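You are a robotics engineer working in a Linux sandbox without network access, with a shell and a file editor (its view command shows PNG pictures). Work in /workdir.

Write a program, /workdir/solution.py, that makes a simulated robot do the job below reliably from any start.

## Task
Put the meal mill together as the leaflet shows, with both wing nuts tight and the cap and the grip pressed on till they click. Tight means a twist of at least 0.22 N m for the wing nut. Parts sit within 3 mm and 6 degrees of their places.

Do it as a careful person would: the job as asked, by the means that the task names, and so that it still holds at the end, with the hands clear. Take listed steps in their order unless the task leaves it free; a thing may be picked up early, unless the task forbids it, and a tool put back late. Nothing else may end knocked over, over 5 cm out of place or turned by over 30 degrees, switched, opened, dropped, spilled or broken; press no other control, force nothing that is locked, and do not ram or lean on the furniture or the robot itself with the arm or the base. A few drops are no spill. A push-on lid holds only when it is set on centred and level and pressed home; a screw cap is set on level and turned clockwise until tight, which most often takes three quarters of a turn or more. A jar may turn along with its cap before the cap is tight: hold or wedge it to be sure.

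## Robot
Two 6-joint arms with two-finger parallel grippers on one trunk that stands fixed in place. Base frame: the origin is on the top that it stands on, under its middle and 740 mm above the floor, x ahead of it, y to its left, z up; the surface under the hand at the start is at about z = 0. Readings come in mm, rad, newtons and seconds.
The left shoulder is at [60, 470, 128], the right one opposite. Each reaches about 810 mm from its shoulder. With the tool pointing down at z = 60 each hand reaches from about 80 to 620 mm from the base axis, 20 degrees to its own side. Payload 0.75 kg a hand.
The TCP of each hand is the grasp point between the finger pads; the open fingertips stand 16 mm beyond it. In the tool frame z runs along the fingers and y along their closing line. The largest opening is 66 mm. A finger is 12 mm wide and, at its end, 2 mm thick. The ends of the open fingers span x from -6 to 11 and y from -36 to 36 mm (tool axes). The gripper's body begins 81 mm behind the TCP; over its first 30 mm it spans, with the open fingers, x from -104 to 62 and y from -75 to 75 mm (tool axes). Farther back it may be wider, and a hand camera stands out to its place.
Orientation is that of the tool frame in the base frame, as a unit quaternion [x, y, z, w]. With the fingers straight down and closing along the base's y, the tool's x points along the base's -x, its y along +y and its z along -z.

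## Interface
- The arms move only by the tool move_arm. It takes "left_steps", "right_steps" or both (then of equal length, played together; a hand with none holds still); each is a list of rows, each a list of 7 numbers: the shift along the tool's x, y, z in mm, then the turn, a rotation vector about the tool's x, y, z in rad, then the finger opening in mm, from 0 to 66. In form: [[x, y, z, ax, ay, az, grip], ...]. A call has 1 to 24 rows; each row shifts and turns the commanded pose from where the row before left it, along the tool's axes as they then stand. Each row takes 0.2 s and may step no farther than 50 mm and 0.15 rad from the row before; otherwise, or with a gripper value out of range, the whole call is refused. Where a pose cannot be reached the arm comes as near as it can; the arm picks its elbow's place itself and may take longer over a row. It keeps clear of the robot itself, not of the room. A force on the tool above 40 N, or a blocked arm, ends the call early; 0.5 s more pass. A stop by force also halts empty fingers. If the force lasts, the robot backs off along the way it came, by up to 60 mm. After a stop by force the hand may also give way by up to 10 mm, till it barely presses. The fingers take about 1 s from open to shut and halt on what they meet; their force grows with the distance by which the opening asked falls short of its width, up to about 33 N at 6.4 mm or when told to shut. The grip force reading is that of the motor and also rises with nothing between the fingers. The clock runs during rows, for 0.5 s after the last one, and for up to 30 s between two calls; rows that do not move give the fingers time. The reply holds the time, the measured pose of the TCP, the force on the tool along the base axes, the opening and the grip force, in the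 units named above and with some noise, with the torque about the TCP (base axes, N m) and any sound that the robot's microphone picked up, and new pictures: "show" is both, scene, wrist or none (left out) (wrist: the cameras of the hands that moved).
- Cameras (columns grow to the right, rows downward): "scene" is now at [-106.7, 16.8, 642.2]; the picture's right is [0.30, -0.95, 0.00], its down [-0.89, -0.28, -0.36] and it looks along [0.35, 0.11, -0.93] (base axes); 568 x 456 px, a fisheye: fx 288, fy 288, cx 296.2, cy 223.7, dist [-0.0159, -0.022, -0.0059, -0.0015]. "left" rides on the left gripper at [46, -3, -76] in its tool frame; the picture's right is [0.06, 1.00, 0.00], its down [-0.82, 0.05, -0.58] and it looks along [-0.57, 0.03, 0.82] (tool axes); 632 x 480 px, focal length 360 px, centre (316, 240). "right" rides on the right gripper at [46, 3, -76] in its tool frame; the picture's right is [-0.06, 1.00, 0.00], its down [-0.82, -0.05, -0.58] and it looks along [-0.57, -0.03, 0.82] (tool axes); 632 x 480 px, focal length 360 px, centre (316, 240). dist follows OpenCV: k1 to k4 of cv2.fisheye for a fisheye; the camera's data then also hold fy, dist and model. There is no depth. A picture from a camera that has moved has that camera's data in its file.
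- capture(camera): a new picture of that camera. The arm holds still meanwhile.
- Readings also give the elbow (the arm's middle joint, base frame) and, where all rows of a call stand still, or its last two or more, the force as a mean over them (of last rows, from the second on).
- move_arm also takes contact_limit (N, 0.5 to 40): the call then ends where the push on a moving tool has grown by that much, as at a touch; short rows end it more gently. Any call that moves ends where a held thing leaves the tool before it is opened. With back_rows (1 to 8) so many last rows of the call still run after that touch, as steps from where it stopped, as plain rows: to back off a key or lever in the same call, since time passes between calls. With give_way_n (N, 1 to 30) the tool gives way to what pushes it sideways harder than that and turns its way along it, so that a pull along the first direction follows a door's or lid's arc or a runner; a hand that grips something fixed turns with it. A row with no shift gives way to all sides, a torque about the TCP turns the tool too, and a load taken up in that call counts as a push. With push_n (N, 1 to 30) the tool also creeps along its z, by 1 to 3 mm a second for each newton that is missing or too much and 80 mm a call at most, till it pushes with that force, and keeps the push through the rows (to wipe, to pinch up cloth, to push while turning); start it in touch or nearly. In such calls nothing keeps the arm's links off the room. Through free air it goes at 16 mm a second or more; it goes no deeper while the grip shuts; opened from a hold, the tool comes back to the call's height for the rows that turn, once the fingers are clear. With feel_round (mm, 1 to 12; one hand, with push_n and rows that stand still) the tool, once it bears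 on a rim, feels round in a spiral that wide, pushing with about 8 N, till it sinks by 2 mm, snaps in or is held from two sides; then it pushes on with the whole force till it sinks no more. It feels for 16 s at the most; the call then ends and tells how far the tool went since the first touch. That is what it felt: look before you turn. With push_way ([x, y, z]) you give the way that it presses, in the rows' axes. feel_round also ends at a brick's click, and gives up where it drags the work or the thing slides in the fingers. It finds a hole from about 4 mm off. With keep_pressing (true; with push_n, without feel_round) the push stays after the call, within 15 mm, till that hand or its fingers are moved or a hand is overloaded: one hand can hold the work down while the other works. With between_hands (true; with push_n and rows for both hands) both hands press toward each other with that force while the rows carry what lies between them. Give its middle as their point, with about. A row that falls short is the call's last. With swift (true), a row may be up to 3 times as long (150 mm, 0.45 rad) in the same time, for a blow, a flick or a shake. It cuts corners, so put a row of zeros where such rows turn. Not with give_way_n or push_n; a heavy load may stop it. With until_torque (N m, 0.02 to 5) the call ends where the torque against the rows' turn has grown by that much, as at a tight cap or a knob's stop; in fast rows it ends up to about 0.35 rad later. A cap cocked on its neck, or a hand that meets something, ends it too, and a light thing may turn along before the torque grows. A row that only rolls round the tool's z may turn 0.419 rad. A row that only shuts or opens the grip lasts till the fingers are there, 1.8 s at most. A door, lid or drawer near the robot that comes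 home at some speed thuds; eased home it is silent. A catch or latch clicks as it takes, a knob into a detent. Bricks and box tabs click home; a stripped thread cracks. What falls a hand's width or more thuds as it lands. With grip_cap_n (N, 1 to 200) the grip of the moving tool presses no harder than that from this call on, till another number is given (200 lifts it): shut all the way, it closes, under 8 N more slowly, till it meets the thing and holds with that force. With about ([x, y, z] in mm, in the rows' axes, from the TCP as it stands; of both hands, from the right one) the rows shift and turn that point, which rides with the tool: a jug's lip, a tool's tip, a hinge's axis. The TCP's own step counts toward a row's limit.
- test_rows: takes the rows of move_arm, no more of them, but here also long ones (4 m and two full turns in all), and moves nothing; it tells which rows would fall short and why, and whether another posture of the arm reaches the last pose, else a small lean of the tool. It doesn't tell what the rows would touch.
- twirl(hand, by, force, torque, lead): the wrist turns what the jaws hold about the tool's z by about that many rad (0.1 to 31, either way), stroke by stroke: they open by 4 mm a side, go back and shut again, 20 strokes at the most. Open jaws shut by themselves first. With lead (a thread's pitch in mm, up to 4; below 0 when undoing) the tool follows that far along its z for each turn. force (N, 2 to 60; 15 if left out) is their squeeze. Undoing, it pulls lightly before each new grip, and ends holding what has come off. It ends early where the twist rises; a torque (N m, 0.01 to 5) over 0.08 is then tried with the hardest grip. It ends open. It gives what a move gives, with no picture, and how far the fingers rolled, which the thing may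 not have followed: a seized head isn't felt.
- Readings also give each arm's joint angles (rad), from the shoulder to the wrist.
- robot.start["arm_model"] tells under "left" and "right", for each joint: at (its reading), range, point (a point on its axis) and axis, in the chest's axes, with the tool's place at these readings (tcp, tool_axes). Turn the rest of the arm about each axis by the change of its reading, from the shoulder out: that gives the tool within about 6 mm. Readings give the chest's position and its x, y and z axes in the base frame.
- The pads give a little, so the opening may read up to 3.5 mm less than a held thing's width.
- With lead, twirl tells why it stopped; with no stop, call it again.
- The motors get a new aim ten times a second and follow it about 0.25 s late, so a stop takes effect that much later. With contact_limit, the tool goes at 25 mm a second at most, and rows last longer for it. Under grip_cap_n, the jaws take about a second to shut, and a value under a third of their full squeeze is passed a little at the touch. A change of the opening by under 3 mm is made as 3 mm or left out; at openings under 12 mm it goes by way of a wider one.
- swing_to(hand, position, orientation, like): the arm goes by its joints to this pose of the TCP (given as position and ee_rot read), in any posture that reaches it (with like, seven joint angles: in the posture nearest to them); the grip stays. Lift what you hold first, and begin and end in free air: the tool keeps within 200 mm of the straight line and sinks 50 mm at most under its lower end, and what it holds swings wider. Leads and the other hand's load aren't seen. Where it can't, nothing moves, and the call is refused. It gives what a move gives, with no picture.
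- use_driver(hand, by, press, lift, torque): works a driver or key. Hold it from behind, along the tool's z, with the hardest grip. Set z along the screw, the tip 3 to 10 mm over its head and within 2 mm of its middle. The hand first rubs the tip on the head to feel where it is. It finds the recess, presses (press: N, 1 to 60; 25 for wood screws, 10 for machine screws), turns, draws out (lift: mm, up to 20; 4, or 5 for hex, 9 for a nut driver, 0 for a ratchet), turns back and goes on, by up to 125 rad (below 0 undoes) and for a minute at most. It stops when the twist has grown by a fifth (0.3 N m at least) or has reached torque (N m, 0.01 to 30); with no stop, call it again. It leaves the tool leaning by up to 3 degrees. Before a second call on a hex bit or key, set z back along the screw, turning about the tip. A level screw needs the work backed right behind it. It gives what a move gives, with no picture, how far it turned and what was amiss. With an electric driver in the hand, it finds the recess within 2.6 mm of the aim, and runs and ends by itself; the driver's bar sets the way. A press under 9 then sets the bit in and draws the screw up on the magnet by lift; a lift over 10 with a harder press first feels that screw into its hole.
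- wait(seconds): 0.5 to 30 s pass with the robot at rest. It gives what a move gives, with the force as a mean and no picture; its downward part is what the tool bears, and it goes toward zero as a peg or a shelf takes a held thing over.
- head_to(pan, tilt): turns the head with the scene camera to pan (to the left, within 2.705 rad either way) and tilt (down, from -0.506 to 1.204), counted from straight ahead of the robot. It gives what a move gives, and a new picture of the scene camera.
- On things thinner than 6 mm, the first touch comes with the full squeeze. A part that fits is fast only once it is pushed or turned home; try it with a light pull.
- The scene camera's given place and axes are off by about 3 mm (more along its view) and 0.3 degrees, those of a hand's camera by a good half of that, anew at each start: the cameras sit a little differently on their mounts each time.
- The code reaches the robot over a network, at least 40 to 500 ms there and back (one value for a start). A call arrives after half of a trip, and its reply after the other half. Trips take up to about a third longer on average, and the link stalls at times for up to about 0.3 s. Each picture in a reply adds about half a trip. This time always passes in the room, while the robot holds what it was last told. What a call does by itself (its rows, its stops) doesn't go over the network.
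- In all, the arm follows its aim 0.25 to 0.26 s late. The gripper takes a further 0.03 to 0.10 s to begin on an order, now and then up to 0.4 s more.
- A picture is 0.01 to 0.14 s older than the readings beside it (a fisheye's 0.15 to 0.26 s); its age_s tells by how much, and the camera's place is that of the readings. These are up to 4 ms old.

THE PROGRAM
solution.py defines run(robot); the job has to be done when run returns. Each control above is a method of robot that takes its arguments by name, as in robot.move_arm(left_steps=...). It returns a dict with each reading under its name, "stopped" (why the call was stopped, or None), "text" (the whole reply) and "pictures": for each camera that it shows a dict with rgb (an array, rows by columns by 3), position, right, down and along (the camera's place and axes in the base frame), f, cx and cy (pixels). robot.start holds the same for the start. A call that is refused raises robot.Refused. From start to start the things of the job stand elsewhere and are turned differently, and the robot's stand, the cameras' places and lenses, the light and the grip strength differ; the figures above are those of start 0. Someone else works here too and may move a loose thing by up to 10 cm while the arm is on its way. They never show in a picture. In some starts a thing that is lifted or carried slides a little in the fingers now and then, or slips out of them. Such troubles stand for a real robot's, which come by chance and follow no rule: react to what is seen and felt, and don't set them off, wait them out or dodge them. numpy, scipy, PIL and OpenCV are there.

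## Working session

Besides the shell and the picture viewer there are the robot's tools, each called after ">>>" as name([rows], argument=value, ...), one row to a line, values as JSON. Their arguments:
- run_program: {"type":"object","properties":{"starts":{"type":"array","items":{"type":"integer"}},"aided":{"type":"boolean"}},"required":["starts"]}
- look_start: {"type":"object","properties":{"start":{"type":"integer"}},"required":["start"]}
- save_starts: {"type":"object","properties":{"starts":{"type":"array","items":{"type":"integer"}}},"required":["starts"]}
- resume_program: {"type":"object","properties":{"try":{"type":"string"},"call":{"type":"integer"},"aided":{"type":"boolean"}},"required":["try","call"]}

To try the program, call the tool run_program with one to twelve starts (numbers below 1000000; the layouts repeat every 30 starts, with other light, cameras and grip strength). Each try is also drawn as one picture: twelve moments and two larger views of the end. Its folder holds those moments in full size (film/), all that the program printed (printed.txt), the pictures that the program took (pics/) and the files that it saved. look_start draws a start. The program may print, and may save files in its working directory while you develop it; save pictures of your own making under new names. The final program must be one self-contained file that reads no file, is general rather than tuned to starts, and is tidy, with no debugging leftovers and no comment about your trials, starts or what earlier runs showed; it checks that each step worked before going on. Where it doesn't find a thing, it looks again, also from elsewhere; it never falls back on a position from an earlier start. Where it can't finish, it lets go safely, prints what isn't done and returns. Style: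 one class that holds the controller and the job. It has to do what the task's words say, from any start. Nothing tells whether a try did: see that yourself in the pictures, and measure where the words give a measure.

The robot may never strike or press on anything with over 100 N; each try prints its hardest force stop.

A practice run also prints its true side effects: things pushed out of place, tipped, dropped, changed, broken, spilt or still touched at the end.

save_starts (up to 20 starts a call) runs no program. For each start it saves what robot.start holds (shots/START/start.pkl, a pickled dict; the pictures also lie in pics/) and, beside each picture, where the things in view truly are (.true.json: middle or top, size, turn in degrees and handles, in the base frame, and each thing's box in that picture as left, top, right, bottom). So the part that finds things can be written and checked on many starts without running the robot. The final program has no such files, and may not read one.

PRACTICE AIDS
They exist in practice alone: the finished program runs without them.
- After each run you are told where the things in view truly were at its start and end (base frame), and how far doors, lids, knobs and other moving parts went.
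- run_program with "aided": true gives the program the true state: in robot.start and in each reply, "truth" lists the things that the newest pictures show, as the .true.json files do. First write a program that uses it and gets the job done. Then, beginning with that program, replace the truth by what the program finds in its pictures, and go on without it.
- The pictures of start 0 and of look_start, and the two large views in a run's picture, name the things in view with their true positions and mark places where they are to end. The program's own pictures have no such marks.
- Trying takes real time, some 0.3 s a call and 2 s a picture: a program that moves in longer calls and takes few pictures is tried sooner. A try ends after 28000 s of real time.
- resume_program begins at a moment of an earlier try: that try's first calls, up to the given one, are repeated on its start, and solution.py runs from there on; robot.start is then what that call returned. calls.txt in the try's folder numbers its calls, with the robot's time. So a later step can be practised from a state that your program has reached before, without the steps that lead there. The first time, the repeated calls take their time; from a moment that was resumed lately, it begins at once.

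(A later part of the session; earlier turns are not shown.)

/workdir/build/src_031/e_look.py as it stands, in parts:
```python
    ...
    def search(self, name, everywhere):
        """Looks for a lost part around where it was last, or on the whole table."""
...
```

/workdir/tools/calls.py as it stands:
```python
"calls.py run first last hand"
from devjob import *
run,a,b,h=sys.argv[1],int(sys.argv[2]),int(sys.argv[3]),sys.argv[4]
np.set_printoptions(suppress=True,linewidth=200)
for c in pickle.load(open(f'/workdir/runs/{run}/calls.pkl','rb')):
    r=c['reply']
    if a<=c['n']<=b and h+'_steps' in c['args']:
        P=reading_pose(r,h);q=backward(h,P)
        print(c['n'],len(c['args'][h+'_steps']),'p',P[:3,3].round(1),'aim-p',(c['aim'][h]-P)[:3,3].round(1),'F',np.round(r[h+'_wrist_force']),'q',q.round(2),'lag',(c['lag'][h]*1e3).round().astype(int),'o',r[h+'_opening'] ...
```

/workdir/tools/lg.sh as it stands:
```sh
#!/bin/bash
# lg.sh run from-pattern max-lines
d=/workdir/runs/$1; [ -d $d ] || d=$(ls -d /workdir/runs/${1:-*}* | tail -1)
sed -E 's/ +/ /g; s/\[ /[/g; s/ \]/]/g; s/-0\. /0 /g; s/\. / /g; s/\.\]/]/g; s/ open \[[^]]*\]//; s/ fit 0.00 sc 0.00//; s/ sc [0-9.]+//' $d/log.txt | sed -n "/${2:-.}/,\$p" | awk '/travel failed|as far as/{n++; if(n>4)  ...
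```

```bash
cd /workdir; echo $PYTHONPATH; export OMP_NUM_THREADS=1 OPENBLAS_NUM_THREADS=1; python tools/calls.py 031_start0 959 1020 left | awk 'NR<24 || NR>42' | cut -c1-150;  python tools/calls.py 031_start0 1205 1225 left | cut -c1-150
```

```text
959 13 p [339.8  41.5 217.3] aim-p [-1.5  0.2 51. ] F [  8. -11.   4.] q [ 0.99  0.53  0.84 -0.    1.7  -0.01] lag [ -3 -27   5   6  -7   1] o 49.8 
960 8 p [339.1  43.  222.5] aim-p [-3.1  1.6 14.9] F [  7. -11.   3.] q [ 0.99  0.52  0.84 -0.01  1.7  -0.01] lag [  0 -34   3   1  -3   0] o 49.8 
962 6 p [338.3  43.  222.1] aim-p [-3.3  2.5 19.4] F [ 4. -5.  1.] q [ 1.    0.51  0.85 -0.01  1.69  0.69] lag [  1 -33   2   1  -3  -1] o 49.8 
963 2 p [338.1  42.9 222.4] aim-p [-3.5  2.1 19. ] F [ 2. -3. -2.] q [ 1.    0.51  0.85 -0.01  1.69  0.7 ] lag [  1 -33   2   1  -3  -1] o 21.8 
964 24 p [336.5  42.8 223.1] aim-p [-1.9  2.2 18.3] F [-1.  1. -3.] q [ 1.    0.51  0.85 -0.01  1.69 -0.96] lag [  1 -33   2   1  -3  -1] o 22.0 
965 24 p [337.5  43.9 225.3] aim-p [-2.9  1.1 16.1] F [ 4. -5.  2.] q [ 1.    0.51  0.85 -0.01  1.7  -2.63] lag [  1 -33   2   1  -3  -1] o 22.0 
966 1 p [337.6  43.9 225.4] aim-p [-3.   1.1 16. ] F [ 4. -5.  3.] q [ 1.    0.51  0.85 -0.01  1.7  -2.7 ] lag [  1 -33   2   1  -3  -1] o 22.0 
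967 3 p [337.8  43.  224.6] aim-p [-3.2  2.  16.8] F [ 7. -8.  4.] q [ 1.    0.51  0.86 -0.01  1.69 -2.4 ] lag [  1 -33   2   1  -3  -1] o 21.8 
968 2 p [336.7  44.2 225. ] aim-p [-2.1  0.8 16.4] F [-0.  2. -3.] q [ 1.    0.51  0.85 -0.01  1.7  -2.4 ] lag [  1 -33   2   1  -3  -1] o 49.8 
970 24 p [336.6  44.4 225.8] aim-p [-2.   0.6 15.6] F [-1.  4. -3.] q [ 1.    0.51  0.85 -0.01  1.7   0.96] lag [  1 -33   2   1  -3  -1] o 49.8 
971 2 p [336.8  42.6 226.8] aim-p [-2.2  2.4 14.6] F [ 5. -6.  3.] q [ 1.    0.51  0.85 -0.01  1.7   1.24] lag [  1 -33   2   1  -3  -1] o 49.8 
972 2 p [337.4  42.3 225.5] aim-p [-2.8  2.7 15.9] F [ 5. -8.  3.] q [ 1.    0.51  0.85 -0.01  1.69  1.24] lag [  1 -33   2   1  -3  -1] o 21.8 
973 24 p [335.   42.5 227.7] aim-p [-0.4  2.5 13.7] F [-4.  6. -5.] q [ 1.    0.51  0.84 -0.01  1.7  -0.42] lag [  1 -33   2   1  -3  -1] o 22.0 
974 24 p [337.1  44.2 227.1] aim-p [-2.5  0.8 14.3] F [ 3. -4.  2.] q [ 1.    0.5   0.85 -0.02  1.7  -2.08] lag [  1 -33   2   1  -3  -1] o 22.0 
975 9 p [336.9  43.9 228.2] aim-p [-2.3  1.1 13.2] F [ 1. -1.  0.] q [ 1.    0.51  0.84 -0.01  1.7  -2.7 ] lag [  1 -33   2   1  -3  -1] o 22.0 
976 3 p [336.8  43.2 225.5] aim-p [-2.2  1.8 15.9] F [ 3. -5.  2.] q [ 1.    0.5   0.86 -0.01  1.69 -2.4 ] lag [  1 -33   2   1  -3  -1] o 21.8 
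977 2 p [335.9  43.4 225.8] aim-p [-1.3  1.6 15.6] F [ 2. -3.  0.] q [ 1.    0.51  0.85 -0.01  1.7  -2.4 ] lag [  1 -33   2   1  -3  -1] o 49.8 
979 24 p [336.1  42.6 228.4] aim-p [-1.5  2.4 13. ] F [ 4. -6.  3.] q [ 1.    0.5   0.85 -0.01  1.7   0.85] lag [  1 -33   2   1  -3  -1] o 49.8 
980 3 p [336.2  42.9 228.3] aim-p [-1.6  2.1 13.1] F [ 2. -3.  2.] q [ 1.    0.5   0.85 -0.01  1.7   1.25] lag [  1 -33   2   1  -3  -1] o 49.8 
981 2 p [336.7  42.6 226.9] aim-p [-2.1  2.4 14.5] F [ 4. -6.  4.] q [ 1.    0.5   0.85 -0.01  1.69  1.26] lag [  1 -33   2   1  -3  -1] o 21.8 
982 24 p [334.4  42.6 229.8] aim-p [ 0.2  2.4 11.6] F [-4.  6.  0.] q [ 1.    0.5   0.84 -0.01  1.7  -0.41] lag [  1 -33   2   1  -3  -1] o 22.6 
983 24 p [334.7  43.6 229.2] aim-p [-0.1  1.4 12.2] F [ 3. -5.  5.] q [ 1.    0.5   0.85 -0.01  1.7  -1.  ] lag [  1 -33   2   1  -3  -1] o 21.8 STOP
984 1 p [335.6  42.7 233.4] aim-p [-0.9  0.9 -4.2] F [-4.  5. -4.] q [ 1.    0.5   0.84 -0.01  1.7  -1.  ] lag [  1 -33   2   1  -3  -1] o 21.8 
1004 1 p [335.4  42.8 232.9] aim-p [3.1 1.5 3.6] F [-0. -1. -0.] q [ 1.    0.5   0.84 -0.    1.7  -1.5 ] lag [  1 -33   2   1  -3  -1] o 22.0 
1005 1 p [335.4  42.8 232.9] aim-p [3.1 1.5 3.6] F [-1. -1. -1.] q [ 1.    0.5   0.84 -0.    1.7  -1.52] lag [  1 -33   2   1  -3  -1] o 22.0 
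1006 1 p [335.4  42.9 233. ] aim-p [3.1 1.4 3.5] F [-4.  5. -4.] q [ 1.    0.5   0.84 -0.    1.7  -1.54] lag [  1 -33   2   1  -3  -1] o 22.0 
1007 1 p [335.3  43.1 234.8] aim-p [3.2 1.2 1.7] F [-0. -1. -0.] q [ 1.    0.5   0.83 -0.    1.71 -1.57] lag [  1 -33   2   1  -3  -1] o 22.0 
1008 17 p [336.9  43.8 234.8] aim-p [1.6 0.5 1.7] F [-2.  1. -2.] q [ 1.    0.5   0.84 -0.    1.7  -2.69] lag [  1 -33   2   1  -3  -1] o 21.8 
1009 3 p [337.3  43.5 235. ] aim-p [1.2 0.8 1.5] F [ 0.  1. -0.] q [ 1.    0.5   0.84 -0.    1.7  -2.4 ] lag [  1 -33   2   1  -3  -1] o 21.8 
1010 2 p [337.3  43.5 235.1] aim-p [1.2 0.8 1.4] F [-2.  2. -1.] q [ 1.    0.5   0.83 -0.    1.7  -2.4 ] lag [  1 -33   2   1  -3  -1] o 49.8 
1012 24 p [337.3  42.6 237.8] aim-p [ 1.2  1.7 -1.3] F [ 2. -4.  2.] q [ 1.    0.5   0.82 -0.    1.7   0.94] lag [  1 -33   2   1  -3  -1] o 49.8 
1013 2 p [337.7  43.3 237. ] aim-p [ 0.8  1.  -0.5] F [-0.  2.  0.] q [ 0.99  0.5   0.83 -0.    1.7   1.21] lag [  1 -33   2   1  -3  -1] o 49.8 
1014 2 p [338.   42.9 237.7] aim-p [ 0.5  1.4 -1.2] F [ 3. -4.  4.] q [ 1.    0.5   0.83 -0.    1.7   1.22] lag [  1 -33   2   1  -3  -1] o 21.8 
1015 24 p [334.9  41.5 236.7] aim-p [ 3.6  2.8 -0.2] F [ 4. -7.  4.] q [ 1.    0.5   0.83  0.    1.7  -0.46] lag [  1 -33   2   1  -3  -1] o 22.0 
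1016 24 p [335.4  42.9 235.5] aim-p [3.1 1.4 1. ] F [ 2. -5.  5.] q [ 1.    0.5   0.83  0.    1.71 -2.14] lag [  1 -33   2   1  -3  -1] o 22.2 
1017 8 p [337.   44.1 234.2] aim-p [1.5 0.2 2.3] F [ 4. -7.  4.] q [ 1.    0.5   0.84 -0.01  1.7  -2.7 ] lag [  1 -33   2   1  -3  -1] o 22.0 
1018 3 p [336.9  44.2 234.9] aim-p [1.6 0.1 1.6] F [-3.  6. -4.] q [ 1.    0.5   0.83 -0.    1.71 -2.41] lag [  1 -33   2   1  -3  -1] o 21.8 
1019 2 p [337.7  43.4 235.8] aim-p [0.8 0.9 0.7] F [-0.  1. -0.] q [ 1.    0.5   0.83 -0.    1.7  -2.4 ] lag [  1 -33   2   1  -3  -1] o 49.8 
1205 10 p [335.3  43.9 225.4] aim-p [-0.1 -1.2 15.8] F [-3.  6.  1.] q [ 1.    0.54  0.79 -0.01  1.76 -2.69] lag [  1 -24 -12   2   0   0] o 22.2 
1206 3 p [336.1  42.6 228.9] aim-p [-0.9  0.1 12.3] F [-3.  5. -4.] q [ 1.    0.55  0.77 -0.01  1.76 -2.39] lag [  1 -24 -12   2   0   0] o 22.0 
1207 2 p [336.   42.8 229.7] aim-p [-0.8 -0.1 11.5] F [ 3. -5.  3.] q [ 1.    0.55  0.77 -0.01  1.77 -2.39] lag [  1 -24 -12   2   0   0] o 50.0 
1209 24 p [335.6  42.6 228.2] aim-p [-0.4  0.1 13. ] F [ 2. -2.  1.] q [ 1.    0.54  0.78 -0.01  1.76  0.9 ] lag [  1 -24 -12   2   0   0] o 50.0 
1210 3 p [335.1  43.6 229. ] aim-p [ 0.1 -0.9 12.2] F [-5.  6. -4.] q [ 1.    0.54  0.78 -0.01  1.76  1.31] lag [  1 -24 -12   2   0   0] o 50.0 
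1211 2 p [335.3  43.3 229.2] aim-p [-0.1 -0.6 12. ] F [-1.  3. -1.] q [ 1.    0.54  0.78 -0.01  1.76  1.32] lag [  1 -24 -12   2   0   0] o 22.0 
1212 24 p [333.9  40.5 230.1] aim-p [ 1.3  2.2 11.1] F [ 2. -4.  2.] q [ 1.    0.54  0.77 -0.    1.76 -0.34] lag [  1 -24 -12   2   0   0] o 22.0 
1213 24 p [328.4  43.5 230.5] aim-p [ 6.8 -0.8 10.7] F [-6.  5. -0.] q [ 1.01  0.54  0.78 -0.    1.78 -2.01] lag [  1 -24 -12   2   0   0] o 21.2 
1214 10 p [328.3  43.9 230.6] aim-p [ 6.9 -1.2 10.6] F [ 4. -6.  8.] q [ 1.01  0.54  0.78 -0.    1.78 -2.03] lag [  1 -24 -12   2   0   0] o 21.6 STOP
1215 1 p [328.6  43.  231. ] aim-p [-0.3  0.9 -0.4] F [-12.  14.  -6.] q [ 1.01  0.55  0.76 -0.    1.8  -2.02] lag [  1 -24 -12   2   0   0] o 20.8 
1216 1 p [328.8  43.  230.9] aim-p [11.8 -1.1  5.4] F [-4.  0.  6.] q [ 1.01  0.55  0.75  0.    1.8  -2.04] lag [  1 -24 -12   2   0   0] o 20.6 
1217 1 p [328.8  43.3 230.9] aim-p [11.8 -1.4  5.4] F [-12.  16.  -4.] q [ 1.01  0.55  0.76  0.    1.8  -2.07] lag [  1 -24 -12   2   0   0] o 20.6 
1218 1 p [328.8  43.4 230.9] aim-p [11.8 -1.5  5.4] F [-2. -1.  7.] q [ 1.01  0.55  0.76  0.    1.8  -2.09] lag [  1 -24 -12   2   0   0] o 20.6 
1219 1 p [328.8  43.7 230.9] aim-p [11.8 -1.8  5.4] F [-16.  21. -10.] q [ 1.01  0.55  0.76  0.    1.8  -2.11] lag [  1 -24 -12   2   0   0] o 20.6 
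1220 1 p [328.9  43.9 230.9] aim-p [11.7 -2.   5.4] F [-3. -1.  8.] q [ 1.01  0.55  0.77  0.    1.79 -2.14] lag [  1 -24 -12   2   0   0] o 20.6 
1221 1 p [329.1  44.2 231.2] aim-p [11.5 -2.3  5.1] F [-16.  22. -11.] q [ 1.01  0.55  0.76  0.    1.8  -2.16] lag [  1 -24 -12   2   0   0] o 20.6 
1222 1 p [329.2  44.4 231.2] aim-p [11.4 -2.5  5.1] F [-4.  0.  7.] q [ 1.01  0.55  0.76  0.    1.8  -2.19] lag [  1 -24 -12   2   0   0] o 20.6 
1223 1 p [329.2  44.5 231.2] aim-p [11.4 -2.6  5.1] F [-4.  2.  7.] q [ 1.01  0.55  0.76  0.    1.8  -2.22] lag [  1 -24 -12   2   0   0] o 20.6 
1224 1 p [329.2  44.4 231.1] aim-p [11.4 -2.5  5.2] F [-16.  19.  -9.] q [ 1.01  0.55  0.76  0.    1.8  -2.24] lag [  1 -24 -12   2   0   0] o 20.6 
1225 1 p [329.3  44.6 231.1] aim-p [11.3 -2.7  5.2] F [-4.  2.  7.] q [ 1.01  0.55  0.76  0.    1.8  -2.27] lag [  1 -24 -12   2   0   0] o 20.6 
```

```bash
cd /workdir; cat > tools/nut.py <<'E'
import sys,re,glob
for f in sys.argv[1:]:
    t=open(glob.glob('/workdir/runs/%s/log.txt'%f)[0]).read();t=t[t.index('STAGE 10'):];t=t[:t.index('STAGE 12')] if 'STAGE 12' in t else t
    t=re.sub(r'\n (?=[ \d-]+\.\d+ )',' ',t);print('=====',f);n=0
    for l in t.split('\n'):
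        l=re.sub(' +',' ',l)
        if ' stroke ' in l:
            m=re.search(r'(\d+) stroke (\S+) twist (\S+) \[([^\]]*)',l);tw=m.group(4).split();new=tw[n:];n=len(tw)
            print(m.group(1),m.group(2),m.group(3),'['+' '.join(x.replace('0.','.') for x in new[-26:])+']' if new else '',end=' -> ')
        elif 'TRUE' in l: print(' '.join(re.findall(r'wing nut \[\s*\d+\s+(-?\d+\s+\d+\] y-?\d+)',l)),end=' | ')
        elif any(w in l for w in('over ','tight','STAGE','FAILED','stopped')):
            print('\n'+l[:100])
            if 'over lean' in l: n=0
E
python tools/nut.py 031_start13 031_start8 031_start19 | cut -c1-1200
```

```text
===== 031_start13

STAGE 10 wing nut
144 213] y90 | 
 674 over lean 0 miss 0.2 d=[-0.2 0. -0.3] r=[-0.2 -0.1 0.1] fit 0.00 sc 0.00 open [49.9, 65.7] [671
681 -2.34..2.70 0.12  -> 144 212] y-153 | 690 -1.24..2.69 0.14  -> 144 211] y28 | 699 -1.26..2.70 0.11  -> 144 211] y-152 | 708 -1.27..2.70 0.12  -> 144 210] y28 | 717 -1.26..2.69 0.11  -> 144 210] y-151 | 726 -1.27..2.70 0.12  -> 144 209] y29 | 735 -1.27..2.69 0.14  -> 144 208] y-149 | 744 -1.31..2.70 0.11  -> 144 208] y31 | 753 -1.31..2.69 0.14  -> 144 207] y-147 | 762 -1.35..2.69 0.17  -> 144 206] y32 | 771 -1.33..2.69 0.13  -> 144 206] y-146 | 780 -1.36..2.69 0.14  -> 144 205] y34 | 789 -1.36..2.69 0.22  -> 144 205] y-145 | 
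 [796 move_arm] stopped in row 18 (left hand): the torque grew by the amount asked; the commanded po

 [821 move_arm] stopped in row 19 (left hand): the torque grew by the amount asked; the commanded po
823 -1.37..1.50 0.51 [.02 .2 .18 .25 .23 .21 .2 .24 .22 .22 .23 .2 .21 .21 .19 .2 .16 .18 .19 .17 .16 .18 .2 .17 .17 .51] -> 144 204] y106 | 
 828 nut -1.5 over its bottom d=[-0. 0. -0.] r=[0. 0. 0.] fit 0.76 sc 0.67 open [66.0, 65.7] [828]
144 204] y106 | 
 tight True

STAGE 11 wing nut
144 204] y106 -4 213] y0 | 
 872 over lean 12 miss 0.3 d=[ 0.2 0.2 -0.2] r=[ 0.3 0. -0.1] fit 0.00 sc 0.00 open [46.8, 49.9] [86
878 -2.09..2.69 0.16  -> 144 204] y106 -4 212] y131 | 887 -1.24..2.69 0.11  -> 144 204] y106 -4 211] y-45 | 896 -1.31..2.68 0.12  -> 144 204] y106 -4 211] y133 | 905 -1.29..2.69 0.15  -> 144 204] y106 -4 210] y-47 | 914 -1.28..2.69 0.08  -> 144 204] y106 -4 210] y-79 | 922 -0.73..2.69 0.12  -> 144 204] y106 -4 210] y-81 | 930 -0.69..2.68 0.10  -> 144 204] y106 -4 210] y-81 | 938 -0.70..2.68 0.13  -> 144 204] y106 -4 209] y135 | 947 -1.31..2.68 0.18  -> 144 204] y106 -4 209] y13 | 956 -2.30..2.69 0.14  -> 144 204] y106 -4 208] y-144 | 966 -2.73..2.68 0.29  -> 144 204] y106 -4 208] y138 | 975 -1.37..2.68 0.27  -> 144 204] y106 -4 208] y119 | 984 -1.04..2.68 0.12  -> 144 204] y106 -4 208] y110 | 992 -0.89..2.69 0.09  -> 144 204] y106 -4 208] y110 | 1000 -0.89..2.69 0.05  -> 144 204] y106 -4 208] y109 | 1008 -0.88..2.69 0.06  -> 144 204] y106 -4 208] y109 | 1016 -0.87..2.69 0.09  -> 144 204] y106 -4 208] y108 | 1024 -0.87..2.69 0.09  -> 144 204] y106 -4 208] y108 | 1032 -0.87..2.69 0.09  -> 144 204] y106 -4 208] y108 | 1040 -0.87..2.70 0.11  -> 144 204] y106 -4 208] y108 | 1048 -0.87..2.70 0.12  -> 144 204] y106 -4 208] y108 | 1056 -0.87..2.70 0.09  -> 144 204] y106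 -4 208] y108 | 
 1061 nut 1.7 over its bottom d=[-0. -0. -0.] r=[ 0. -0. -0.] fit 0.80 sc 0.76 open [46.8, 66.0] [10
144 204] y106 -4 208] y108 | 
 tight False

 1066 over lean 12 miss 0.4 d=[-0.2 -0.1 -0.9] r=[0. 0.1 0. ] fit 0.00 sc 0.00 open [46.8, 49.9] [10

 [1070 move_arm] stopped in row 22 (right hand): the torque grew by the amount asked; the commanded 
1095 -0.86..2.69 0.09 [.01 .11 .1 .14 .07 .13 .1 .12 .17 .15 .15 .14 .1 .15 .12 .11 .11 .11 .16 .13 .16 .12 .1 .16] -> 144 204] y107 -4 208] y71 | 1102 -0.20..2.69 0.09  -> 144 204] y107 -4 208] y71 | 1109 -0.20..2.69 0.09  -> 144 204] y107 -4 208] y71 | 1116 -0.20..2.68 0.11  -> 144 204] y107 -4 208] y71 | 1123 -0.20..2.68 0.13  -> 144 204] y107 -4 208] y71 | 1130 -0.20..2.68 0.10  -> 144 204] y107 -4 208] y71 | 1137 -0.20..2.68 0.12  -> 144 204] y107 -4 208] y71 | 1144 -0.20..2.68 0.09  -> 144 204] y107 -4 208] y71 | 1151 -0.20..2.68 0.09  -> 144 204] y107 -4 208] y71 | 1158 -0.20..2.68 0.08  -> 144 204] y107 -4 208] y71 | 1165 -0.19..2.69 0.07  -> 144 204] y107 -4 208] y70 | 1172 -0.19..2.69 0.11  -> 144 204] y107 -4 208] y70 | 1179 -0.18..2.68 0.10  -> 144 204] y107 -4 208] y70 | 1186 -0.18..2.68 0.07  -> 144 204] y107 -4 208] y70 | 1193 -0.18..2.68 0.10  -> 144 204] y107 -4 208] y70 | 1200 -0.17..2.68 0.12  -> 144 204] y107 -4 208] y70 | 1207 -0.18..2.68 0.07  -> 144 204] y107 -4 208] y70 | 1214 -0.18..2.68 0.11  -> 144 204] y107 -4 208] y70 | 1221 -0.17..2.68 0.11  -> 144 204] y107 -4 208] y70 | 1228 -0.17..2.68 0.07  -> 144 204] y107 -4 208] y69 | 1235 -0.17..2.69 0.11  -> 1
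 1247 nut 1.4 over its bottom d=[-0. 0. -0.] r=[-0. -0. -0.] fit 0.86 sc 0.75 open [46.8, 66.0] [124
144 204] y107 -4 208] y69 | 
 tight False

 1254 over lean 12 miss 0.4 d=[ 0.3 0.2 -0.4] r=[ 0.2 0.2 -0. ] fit 0.00 sc 0.00 open [46.8, 49.9] [

 [1258 move_arm] stopped in row 15 (right hand): the torque grew by the amount asked; the commanded 
1283 -0.17..2.70 0.10 [.21 .26 .12 .13 .12 .15 .15 .11 .11 .13 .12 .14 .14 .11 .14 .14 .13 .14 .13 .16 .13 .14 .14 .13] -> 144 204] y107 -4 208] y67 | 1290 -0.12..2.70 0.09  -> 144 204] y107 -4 208] y67 | 1297 -0.12..2.70 0.12  -> 144 204] y107 -4 208] y67 | 1304 -0.12..2.69 0.09  -> 144 204] y107 -4 208] y67 | 1311 -0.12..2.70 0.11  -> 144 204] y107 -4 208] y67 | 1318 -0.12..2.70 0.08  -> 144 204] y107 -4 208] y67 | 1325 -0.12..2.69 0.07  -> 144 204] y107 -4 208] y67 | 1332 -0.12..2.69 0.08  -> 144 204] y107 -4 208] y67 | 1339 -0.12..2.69 0.11  -> 144 204] y107 -4 208] y67 | 1346 -0.12..2.69 0.07  -> 144 204] y107 -4 208] y66 | 1353 -0.12..2.69 0.13  -> 144 204] y107 -4 208] y66 | 1360 -0.12..2.69 0.08  -> 144 204] y107 -4 208] y66 | 1367 -0.12..2.69 0.11  -> 144 204] y107 -4 208] y66 | 1374 -0.12..2.69 0.13  -> 144 204] y107 -4 208] y66 | 1381 -0.12..2.69 0.11  -> 144 204] y107 -4 208] y66 | 1388 -0.12..2.69 0.08  -> 144 204] y107 -4 208] y66 | 1395 -0.12..2.69 0.09  -> 144 204] y107 -4 208] y66 | 1402 -0.12..2.70 0.10  -> 144 204] y107 -4 208] y66 | 1409 -0.12..2.69 0.06  -> 144 204] y107 -4 208] y66 | 1416 -0.12..2.70 0.10  -> 144 204] y107 -4 208] y66 | 1423 -0.12..2.70 0.10  
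 1435 nut 1.8 over its bottom d=[ 0. -0. 0.] r=[ 0. -0. -0.] fit 0.85 sc 0.76 open [46.8, 65.7] [143
144 204] y107 -4 208] y66 | 
 tight False

FAILED 11 wing nut the wing nut does not get tight
===== 031_start8

STAGE 10 wing nut
-56 213] y-15 | 
 927 over lean 0 miss 0.4 d=[ 0.4 0. -0. ] r=[0.1 0. 0.3] fit 0.00 sc 0.00 open [46.8, 49.5] [923]
933 -1.81..2.70 0.11  -> -56 212] y134 | 942 -1.26..2.70 0.11  -> -56 212] y-48 | 951 -1.23..2.69 0.15  -> -56 211] y134 | 960 -1.26..2.68 0.07  -> -56 210] y-45 | 969 -1.27..2.69 0.11  -> -56 210] y137 | 978 -1.30..2.68 0.16  -> -56 209] y-42 | 987 -1.33..2.68 0.13  -> -56 208] y139 | 996 -1.34..2.69 0.07  -> -56 208] y-43 | 1005 -1.32..2.69 0.15  -> -56 207] y139 | 1014 -1.36..2.69 0.08  -> -56 207] y-41 | 1023 -1.34..2.70 0.11  -> -56 206] y138 | 1032 -1.34..2.71 0.08  -> -56 205] y-42 | 1041 -1.34..2.70 0.20  -> -56 205] y140 | 
 [1048 move_arm] stopped in row 21 (right hand): the torque grew by the amount asked; the commanded 
1074 -1.36..2.69 0.07 [-. .1 .12 .15 .16 .06 .06 .04 .03 .06 .06 .08 .05 .1 .08 .06 .09 .08 .05 .12 .03 .11 .09 .08] -> -56 205] y117 | 1082 -0.96..2.70 0.08  -> -56 205] y117 | 1090 -0.96..2.70 0.06  -> -56 205] y117 | 1098 -0.96..2.70 0.09  -> -56 205] y116 | 1106 -0.96..2.69 0.08  -> -56 205] y116 | 1114 -0.96..2.69 0.07  -> -56 205] y116 | 1122 -0.96..2.69 0.10  -> -56 205] y116 | 1130 -0.96..2.68 0.12  -> -56 205] y116 | 1138 -0.95..2.68 0.09  -> -56 205] y116 | 
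 1143 nut -2.3 over its bottom d=[-0. -0. 0.] r=[0. 0. 0.] fit 0.84 sc 0.77 open [46.8, 65.7] [1143]
-56 205] y116 | 
 tight False

 1150 over lean 0 miss 0.4 d=[0.4 0.1 0.4] r=[-0. 0.1 -0.2] fit 0.00 sc 0.00 open [46.8, 49.5] [1146

 [1155 move_arm] stopped in row 16 (right hand): the torque grew by the amount asked; the commanded 
1157 -0.95..1.74 0.62 [.08 .62] -> -56 204] y21 | 
 1162 nut -1.1 over its bottom d=[ 0. -0. -0.] r=[ 0. -0. -0.] fit 0.85 sc 0.73 open [46.8, 65.7] [1
-56 204] y21 | 
 tight True

STAGE 11 wing nut

FAILED 11 wing nut the wing nut does not go into its place
===== 031_start19

STAGE 10 wing nut
-56 213] y50 | 
 879 over lean 0 miss 0.7 d=[-0. 0.7 -0.5] r=[ 0.2 -0.1 -0. ] fit 0.00 sc 0.00 open [46.7, 50.0] [87
884 0.07..2.70 0.13  -> -56 213] y-55 | 893 -1.24..2.70 0.16  -> -56 212] y126 | 902 -1.26..2.70 0.11  -> -56 211] y-54 | 911 -1.25..2.69 0.18  -> -56 211] y129 | 920 -1.31..2.69 0.18  -> -56 210] y-51 | 929 -1.31..2.69 0.15  -> -56 209] y130 | 938 -1.33..2.69 0.13  -> -56 209] y-50 | 947 -1.33..2.69 0.14  -> -56 208] y130 | 956 -1.33..2.69 0.16  -> -56 208] y-48 | 965 -1.35..2.68 0.15  -> -56 207] y132 | 974 -1.36..2.68 0.15  -> -56 206] y-49 | 983 -1.35..2.68 0.14  -> -56 206] y133 | 992 -1.37..2.68 0.11  -> -56 205] y-47 | 
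 [1001 move_arm] stopped in row 9 (right hand): the torque grew by the amount asked; the commanded p
1016 -1.37..2.69 -0.06 [.02 .23 .26 .23 .25 .23 .21 .27 .22 .21 .26 .24 .19 .16] -> -56 204] y130 | 1025 -1.32..2.68 0.12  -> -56 204] y129 | 1034 -1.31..2.69 0.08  -> -56 204] y129 | 1043 -1.31..2.68 0.19  -> -56 204] y128 | 1052 -1.29..2.68 0.06  -> -56 204] y122 | 1061 -1.19..2.69 0.12  -> -56 204] y122 | 1070 -1.18..2.68 0.06  -> -56 204] y122 | 1079 -1.19..2.69 0.15  -> -56 204] y121 | 1088 -1.17..2.68 0.09  -> -56 204] y121 | 
 1093 nut -1.0 over its bottom d=[-0. -0. -0.] r=[ 0. -0. -0.] fit 0.75 sc 0.72 open [46.7, 65.9] [1
-56 204] y121 | 
 tight False

 1101 over lean 0 miss 0.6 d=[0.2 0. 1.2] r=[ 0.1 -0.2 -0. ] fit 0.00 sc 0.00 open [46.7, 49.7] [109

 [1105 move_arm] stopped in row 23 (right hand): the torque grew by the amount asked; the commanded 
1131 -1.17..2.68 0.11 [.05 .1 .11 .1 .1 .09 .1 .13 .13 .1 .1 .15 .09 .04 .12 .1 .11 .09 .11 .08 .1 .12 .09 .03] -> -56 204] y83 | 1138 -0.51..2.68 0.10  -> -56 204] y83 | 1145 -0.51..2.69 0.08  -> -56 204] y83 | 1152 -0.50..2.69 0.07  -> -56 204] y83 | 1159 -0.50..2.68 0.14  -> -56 204] y83 | 1166 -0.50..2.68 0.08  -> -56 204] y83 | 1173 -0.50..2.68 0.07  -> -56 204] y83 | 1180 -0.50..2.67 0.12  -> -56 204] y82 | 1187 -0.49..2.68 0.10  -> -56 204] y78 | 1194 -0.42..2.68 0.11  -> -56 204] y78 | 1201 -0.42..2.67 0.10  -> -56 204] y78 | 1208 -0.42..2.68 0.11  -> -56 204] y76 | 1215 -0.39..2.67 0.05  -> -56 204] y76 | 1222 -0.39..2.67 0.08  -> -56 204] y76 | 
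 [1228 move_arm] stopped in row 21 (right hand): the torque grew by the amount asked; the commanded 
1253 -0.39..2.69 0.11 [-.06 .1 .15 .06 .07 .1 .1 .09 .1 .09 .11 .1 .1 .1 .07 .11 .12 .06 .1 .07 .09 .14 .13 .12] -> -56 204] y56 | 
 [1259 move_arm] stopped in row 15 (right hand): the torque grew by the amount asked; the commanded 
1262 -0.00..0.94 0.68 [.21 .48 .68] -> -56 204] y56 | 
 1267 nut -0.8 over its bottom d=[-0. -0. -0.] r=[ 0. -0. -0.] fit 0.79 sc 0.69 open [46.7, 65.6] [1
-56 204] y56 | 
 tight True

STAGE 11 wing nut

FAILED 11 wing nut the wing nut does not go into its place
```

```bash
cd /workdir; for s in 8 19; do W=150 tools/lg.sh 031_start$s "STAGE 11" 400 | grep -v -E "settled|pre-grasp| grasp|views|hold moved" | head -14; done; for s in 0 13; do W=150 tools/lg.sh 031_start$s "STAGE 12" 400 | grep -v -E "settled|pre-grasp| grasp|views|hold moved" | head -22; done
```

```text
STAGE 11 wing nut
 1170 inspect wing nut d=[-7.2 -0.3 -0.1] r=[-9.2 -15.5 -1.6] fit 0.53 [1168, 1170]
 plan wing nut left pitch 57 final False moves 2 drop 0 to [421 94 8] 1.0s
 1178 in hand d=[0.5 -1.5 -0.3] r=[0.5 1.9 0.5] fit 0.87 [1178]
 1183 set down d=[1.1 -1.9 0.4] r=[0 -0.3 -0.2] fit 0.89 [1181]
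 1190 inspect wing nut d=[1.6 -1.4 -0.1] r=[-15.7 -8.8 -1.8] fit 0.49 [1187, 1190]
 plan wing nut left pitch 45 final False moves 2 drop 0 to [421 94 8] 0.8s
 1199 in hand d=[1.1 0.3 0.8] r=[0.9 -0.2 -0.4] fit 0.88 [1199]
 1203 set down d=[-1.2 -0.8 -0] r=[-0.3 -0.2 -0.2] fit 0.87 [1201]
 1210 inspect wing nut d=[2.5 -4.7 -0] r=[15.8 8.6 -2.6] fit 0.52 [1207, 1210]
 plan wing nut left pitch 57 final False moves 2 drop 0 to [421 94 8] 0.7s
 1220 in hand d=[0.9 0.6 -0.1] r=[-0.6 -0.9 -0.5] fit 0.92 [1220]
 1224 set down d=[0.8 1.9 0.6] r=[0.2 0 0] fit 0.93 [1222]
 1230 inspect wing nut d=[5.3 3.5 0] r=[15.7 8.7 -2.1] fit 0.50 [1228, 1230]
STAGE 11 wing nut
 1275 inspect wing nut d=[-0.8 2.5 -0.1] r=[-15.6 9 0.2] fit 0.87 [1273, 1275]
 plan wing nut left pitch 57 final False moves 2 drop 0 to [305 181 8] 0.8s
 1283 in hand d=[-0.2 -0.5 -1] r=[0.4 -0.1 -0.5] fit 0.89 [1283]
 1287 set down d=[-0.6 0.1 -1.4] r=[0.1 -0.3 -0.1] fit 0.93 [1285]
 1293 inspect wing nut d=[1.4 0.3 -0.2] r=[9.6 15.2 -4.4] fit 0.85 [1291, 1293]
 plan wing nut left pitch 45 final False moves 2 drop 0 to [91 98 8] 0.7s
 1301 in hand d=[-0.2 0.1 -1.1] r=[0.2 0.4 0] fit 0.81 [1301]
 1305 set down d=[-0.3 0.7 -0.8] r=[-0.1 0 -0] fit 0.90 [1303]
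 1312 inspect wing nut d=[1.4 1.5 -0.2] r=[-15.6 9 0.1] fit 0.75 [1309, 1312]
 plan wing nut left pitch 57 final False moves 2 drop 0 to [91 98 8] 0.8s
 1322 in hand d=[-0.1 -0.3 -1.6] r=[-0.4 -0.3 -0.7] fit 0.72 [1322]
 1326 set down d=[0.5 -0.3 -0.9] r=[0.1 0.1 0.3] fit 0.82 [1324]
 1332 inspect wing nut d=[0.8 0.9 -0.2] r=[-15.6 9 -0.1] fit 0.83 [1330, 1332]
STAGE 12 setting ring
 1944 inspect setting ring d=[-0.2 0.1 -0.2] r=[0 0 4.1] fit 0.86 [1942, 1944]
 plan setting ring right pitch -40 final True moves 1 drop 0 to [0 0 0] 0.7s
 1952 in hand d=[1.3 0 -1.5] r=[-0.1 1.4 0.1] fit 0.62 [1952]
 1961 sighted d=[0.4 0.4 5.1] r=[-1.6 0.3 -5.1] fit 0.71 [1957, 1959, 1961]
 1968 sighted d=[-0.1 -0.2 2.7] r=[-0.4 0.4 -1.2] fit 0.71 [1964, 1966, 1968]
 1973 gate 41/0 short 1.1 d=[0.7 -0.9 -7.9] r=[0.1 -0.2 -0.3] fit 0.76 
 1981 gate 11/0 short 4.0 d=[1.1 -0.9 -7.5] r=[0.5 -0.2 -0.3] fit 0.78 
 1986 let go d=[0 0.1 -1.1] r=[-1 0.3 -2.8] fit 0.73 [1984, 1986]
 TRUE mill shaft [340 -30 150] y-99 t0 ; setting ring [340 -30 215] y-161 t1
CHECKPOINT 13 call 1986 real 6080 (robot 5684) clock 5272
STAGE 13 crank
 1994 inspect crank d=[69.6 -86.3 -0.2] r=[0 0 179.9] fit 0.66 [1991, 1994]
 plan crank NONE 0.1s
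 2000 inspect crank d=[0.2 0 -0] r=[0 0 0.1] fit 0.68 [1997, 2000]
 plan crank NONE 0.1s
 2006 inspect crank d=[0.5 0.6 -0] r=[0 0 -0.1] fit 0.67 [2003, 2006]
 plan crank NONE 0.1s
 2012 inspect crank d=[-0.9 -1.7 -0.3] r=[0 0 0] fit 0.65 [2009, 2012]
 plan crank NONE 0.1s
 2018 inspect crank d=[-0.2 -0.4 0.1] r=[0 0 0] fit 0.66 [2015, 2018]
 plan crank NONE 0.1s
STAGE 12 setting ring
 1442 inspect setting ring d=[0.6 0.2 -0.2] r=[0 0 3.6] fit 0.89 [1439, 1442]
 plan setting ring right pitch -40 final True moves 1 drop 0 to [0 0 0] 0.5s
 1450 in hand d=[1.2 1.8 -0.9] r=[1.5 -1.1 -0.1] fit 0.61 [1450]
 1459 sighted d=[-1.4 1 2.9] r=[-0.1 -0.4 -1.8] fit 0.64 [1455, 1457, 1459]
 1464 gate 41/0 short -0.2 d=[1.5 0.1 -9.2] r=[0 -0.1 -0.2] fit 0.84 
 1471 gate 11/0 short 0.5 d=[1.3 0.2 -11] r=[0 0 -0.5] fit 0.81 
 1476 let go d=[-0.1 0.2 -1.2] r=[-0.9 0.2 0.3] fit 0.79 [1474, 1476]
 TRUE mill shaft [340 70 150] y92 t0 ; setting ring [340 70 215] y95 t1
CHECKPOINT 13 call 1476 real 4511 (robot 4222) clock 3731
STAGE 13 crank
 1482 inspect crank d=[-6.7 -4.1 -0.2] r=[0.1 0 3.9] fit 0.72 [1480, 1482]
 plan crank NONE 0.1s
 1486 inspect crank d=[0.8 -0.7 0] r=[0 0 -0.2] fit 0.83 [1484, 1486]
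 plan crank NONE 0.1s
 1490 inspect crank d=[-0.5 -0.4 -0.1] r=[-0.1 0 0.1] fit 0.80 [1488, 1490]
 plan crank NONE 0.1s
 1494 inspect crank d=[-0.2 0.7 0.2] r=[0.1 0 -0.1] fit 0.83 [1492, 1494]
 plan crank NONE 0.1s
 1498 inspect crank d=[0.1 0.2 -0.1] r=[-0.1 0 -0] fit 0.72 [1496, 1498]
 plan crank NONE 0.1s
 1502 inspect crank d=[-0.6 -0.2 -0.2] r=[-0.1 0 0.1] fit 0.74 [1500, 1502]
```

```bash
cd /workdir; W=150 tools/lg.sh 031_start6 "." 400 | grep -v -E "settled|views|hold moved" | head -70
```

```text
FOUND bad ['spacer off 8 tilt 0/0'] missing []
CHECKPOINT found call 79 real 295 (robot 196) clock 204
 misplaced ['worm']
 84 inspect worm d=[-0.7 0.1 -0.1] r=[0 0 1.6] fit 0.62 [82, 84]
 plan worm right pitch 0 final False moves 1 drop 0 to [414 -221 0] 0.2s
 87 pre-grasp d=[0.5 -0.1 0.3] r=[0 0 0.6] fit 0.64 [87]
 89 grasp d=[-0.6 -0.1 -0.5] r=[-0.2 0.2 0.8] 
 92 in hand d=[0.3 -0.1 -0.2] r=[0.4 0.2 0.9] fit 0.67 [92]
 97 set down d=[-3.2 -0.3 -0.2] r=[-0.4 0.4 -0.1] fit 0.67 [95]
 misplaced []
CHECKPOINT 0 call 99 real 358 (robot 254) clock 273
STAGE 0 pan
 107 inspect pan d=[0.9 0 0.1] r=[0.2 0 0.7] fit 0.67 [104, 107]
 plan pan right pitch -12 final False moves 2 drop 0 to [94 -180 0] 0.3s
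 112 pre-grasp d=[-4.2 -0.3 0.2] r=[0 0 -0.3] fit 0.02 [112]
 121 inspect pan NO pan d=[0 0 0] r=[0 0 0] fit 0.02 [118, 121]
 SEARCH pan False
 got [('pan', array([444., -26., 17]), 0.53)] missing []
 134 inspect pan d=[0.8 -0.3 -0.1] r=[0 0.1 -1.3] fit 0.72 [132, 134]
 plan pan right pitch 12 final False moves 2 drop 0 to [94 -180 0] 0.4s
 137 pre-grasp d=[-1.7 -0.5 -0.5] r=[0 0.1 0.2] fit 0.49 [137]
 141 grasp d=[-0.1 -0.6 0.3] r=[-0.3 -0.2 0.3] 
 144 in hand d=[2.2 -0.3 -1.5] r=[-0.5 0.3 0.2] fit 0.50 [144]
 149 set down d=[0.7 1.4 -0.4] r=[-0.2 -0.2 0] fit 0.60 [147]
 156 inspect pan d=[-1.8 1.2 -0.2] r=[-0.1 0 -0.3] fit 0.65 [153, 156]
 plan pan right pitch -8 final True moves 1 drop 0 to [0 0 0] 0.2s
 159 pre-grasp d=[0.4 -1.2 -1.1] r=[-0.2 0.2 0.2] fit 0.55 [159]
 161 grasp d=[0 0.6 1.3] r=[0 0 -0.2] 
 164 in hand d=[0 -0.1 0.5] r=[0.2 0.9 0.3] fit 0.62 [164]
 169 sighted d=[-5.4 -2.3 -1.1] r=[-0.5 -1.4 -0.5] fit 0.55 [169]
 186 gate 89/0 short 0.6 d=[88.4 0.4 0.9] r=[-0.1 0.8 0.4] fit 0.70 
 189 let go d=[0 -0.7 -0] r=[0 0 0.2] fit 0.95 [189]
 TRUE meal pan [271 -80 25] y-89 t0 ; mill shaft [165 141 104] y-100 t0
CHECKPOINT 1 call 189 real 573 (robot 447) clock 470
STAGE 1 shaft
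 196 inspect shaft d=[0.4 0.4 0.1] r=[0.2 -0.7 169.3] fit 0.50 [194, 196]
 plan shaft right pitch 33 final True moves 1 drop 0 to [0 0 0] 0.1s
 201 pre-grasp d=[0 0.9 3.1] r=[0 0.2 1.2] fit 0.27 [201]
 203 grasp d=[-0.3 1.5 -0.7] r=[0 0.4 -0.1] 
 206 in hand d=[0.3 3.1 -2.2] r=[0.5 0.3 0.5] fit 0.45 [206]
 208 set down d=[3.5 11.7 17.6] r=[2.9 -0.6 0.6] fit 0.45 
 217 inspect shaft NO shaft d=[0 0 -0] r=[0 0 -0] fit 0.45 [215, 217]
 SEARCH shaft False
 got [('shaft', array([65., 36., 7]), 0.21)] missing []
 230 inspect shaft d=[0.5 -6.8 -0.1] r=[0 0 0.8] fit 0.36 [227, 230]
 plan shaft NONE 0.1s
 235 inspect shaft d=[-0.3 -0.6 0] r=[0 0 -0.4] fit 0.46 [232, 235]
 plan shaft NONE 0.1s
 240 inspect shaft d=[1 0.5 -0] r=[0 0 -0.1] fit 0.42 [237, 240]
 plan shaft NONE 0.1s
 245 inspect shaft d=[-1 -0.5 0] r=[0 0 0.2] fit 0.46 [242, 245]
 plan shaft NONE 0.1s
 250 inspect shaft d=[-0.4 0.3 0] r=[0 0 0] fit 0.46 [247, 250]
 plan shaft NONE 0.2s
 256 inspect shaft d=[-0.3 -0.7 -0] r=[0 0 0.2] fit 0.43 [252, 256]
 plan shaft NONE 0.1s
 261 inspect shaft d=[0.6 0.5 0.1] r=[0 0 -0.2] fit 0.45 [258, 261]
 plan shaft NONE 0.1s
 266 inspect shaft d=[0.2 0.5 -0] r=[0 0 -0.1] fit 0.45 [263, 266]
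 plan shaft NONE 0.1s
 271 inspect shaft d=[-0.2 -0.9 -0.1] r=[0 0 -0] fit 0.46 [268, 271]
 plan shaft NONE 0.1s
 276 inspect shaft d=[-0.1 0.2 0.1] r=[0 0 -0] fit 0.45 [273, 276]
 plan shaft NONE 0.1s
 281 inspect shaft d=[-0.1 0 0.1] r=[0 0 0.2] fit 0.46 [278, 281]
 plan shaft NONE 0.1s
 286 inspect shaft d=[0.3 0.1 -0.1] r=[0 0 -0.1] fit 0.46 [283, 286]
 plan shaft NONE 0.1s
 291 inspect shaft d=[-0.7 0.2 0.1] r=[0 0 0.3] fit 0.41 [288, 291]
 plan shaft NONE 0.1s
```

```bash
cd /workdir && ls && wc -l src/* && cat solution.py && cat cfg.json
```

```text
__pycache__
build
cfg.json
ex
lib0.py
lib1.py
mill_d.pkl
mills.pkl
pics
ramp_out.pkl
runs
shots
solution.py
src
start0
tools
view
vis1.py
   262 src/a_geo.py
    60 src/b_models.py
   128 src/b_parts.py
   398 src/c_see.py
   318 src/d_job.py
   394 src/e_look.py
   197 src/f_plan.py
   651 src/g_work.py
  2408 total
import sys,os
os.environ["OMP_NUM_THREADS"]=os.environ["OPENBLAS_NUM_THREADS"]="1"
sys.path[:0]=['/workdir','/workdir/tools']
from devjob import *
class Dev(Logged,Assembler): pass
def run(robot):
    cfg=json.load(open('/workdir/cfg.json'));first=0
    if cfg.get('raw'): return exec(open('/workdir/'+cfg['raw']).read(),{**globals(),'robot':robot})
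    if cfg.get('restore'): a=Dev.__new__(Dev);a.robot=robot
    else: a=Dev(robot)
    a.setup()
    try:
        if cfg.get('restore'):
            a.restore(glob.glob('/workdir/runs/%s*'%cfg['restore'])[0]+'/ck_%s.pkl'%cfg.get('ck',cfg['first']));first=cfg['first']
        else:
            a.tag='prepare';a.prepare();a.check_truth();a.checkpoint('found');a.tag='room';a.make_room()
        if cfg.get('pre'): exec(open('/workdir/'+cfg['pre']).read(),{**globals(),'a':a})
        for i,st in list(enumerate(STAGES))[first:cfg.get('last',99)]:
            if i in cfg.get('skip',()): continue
            a.checkpoint(i);a.tag=st.name;a.say('STAGE',i,st.name)
            try: a.fit_part(st)
            except Exception as e:
                import traceback;a.say('FAILED',i,st.name,e if type(e) is RuntimeError else 'CRASH '+traceback.format_exc()[-1200:])
                if not (cfg.get('go_on') and sum(t.seated for t in a.things)>i+1): break
        else:
            a.checkpoint(cfg.get('last',99))
            if 'last' not in cfg:
                a.tag='square';a.say('STAGE square');a.square_crank();a.say('ALL DONE')
        if cfg.get('post'): exec(open('/workdir/'+cfg['post']).read(),{**globals(),'a':a})
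        a.clear_hands()
    except Exception:
        import traceback;a.say('CRASH',traceback.format_exc()[-1200:])
    finally:
        a.checkpoint('end')
{"go_on":1}
```

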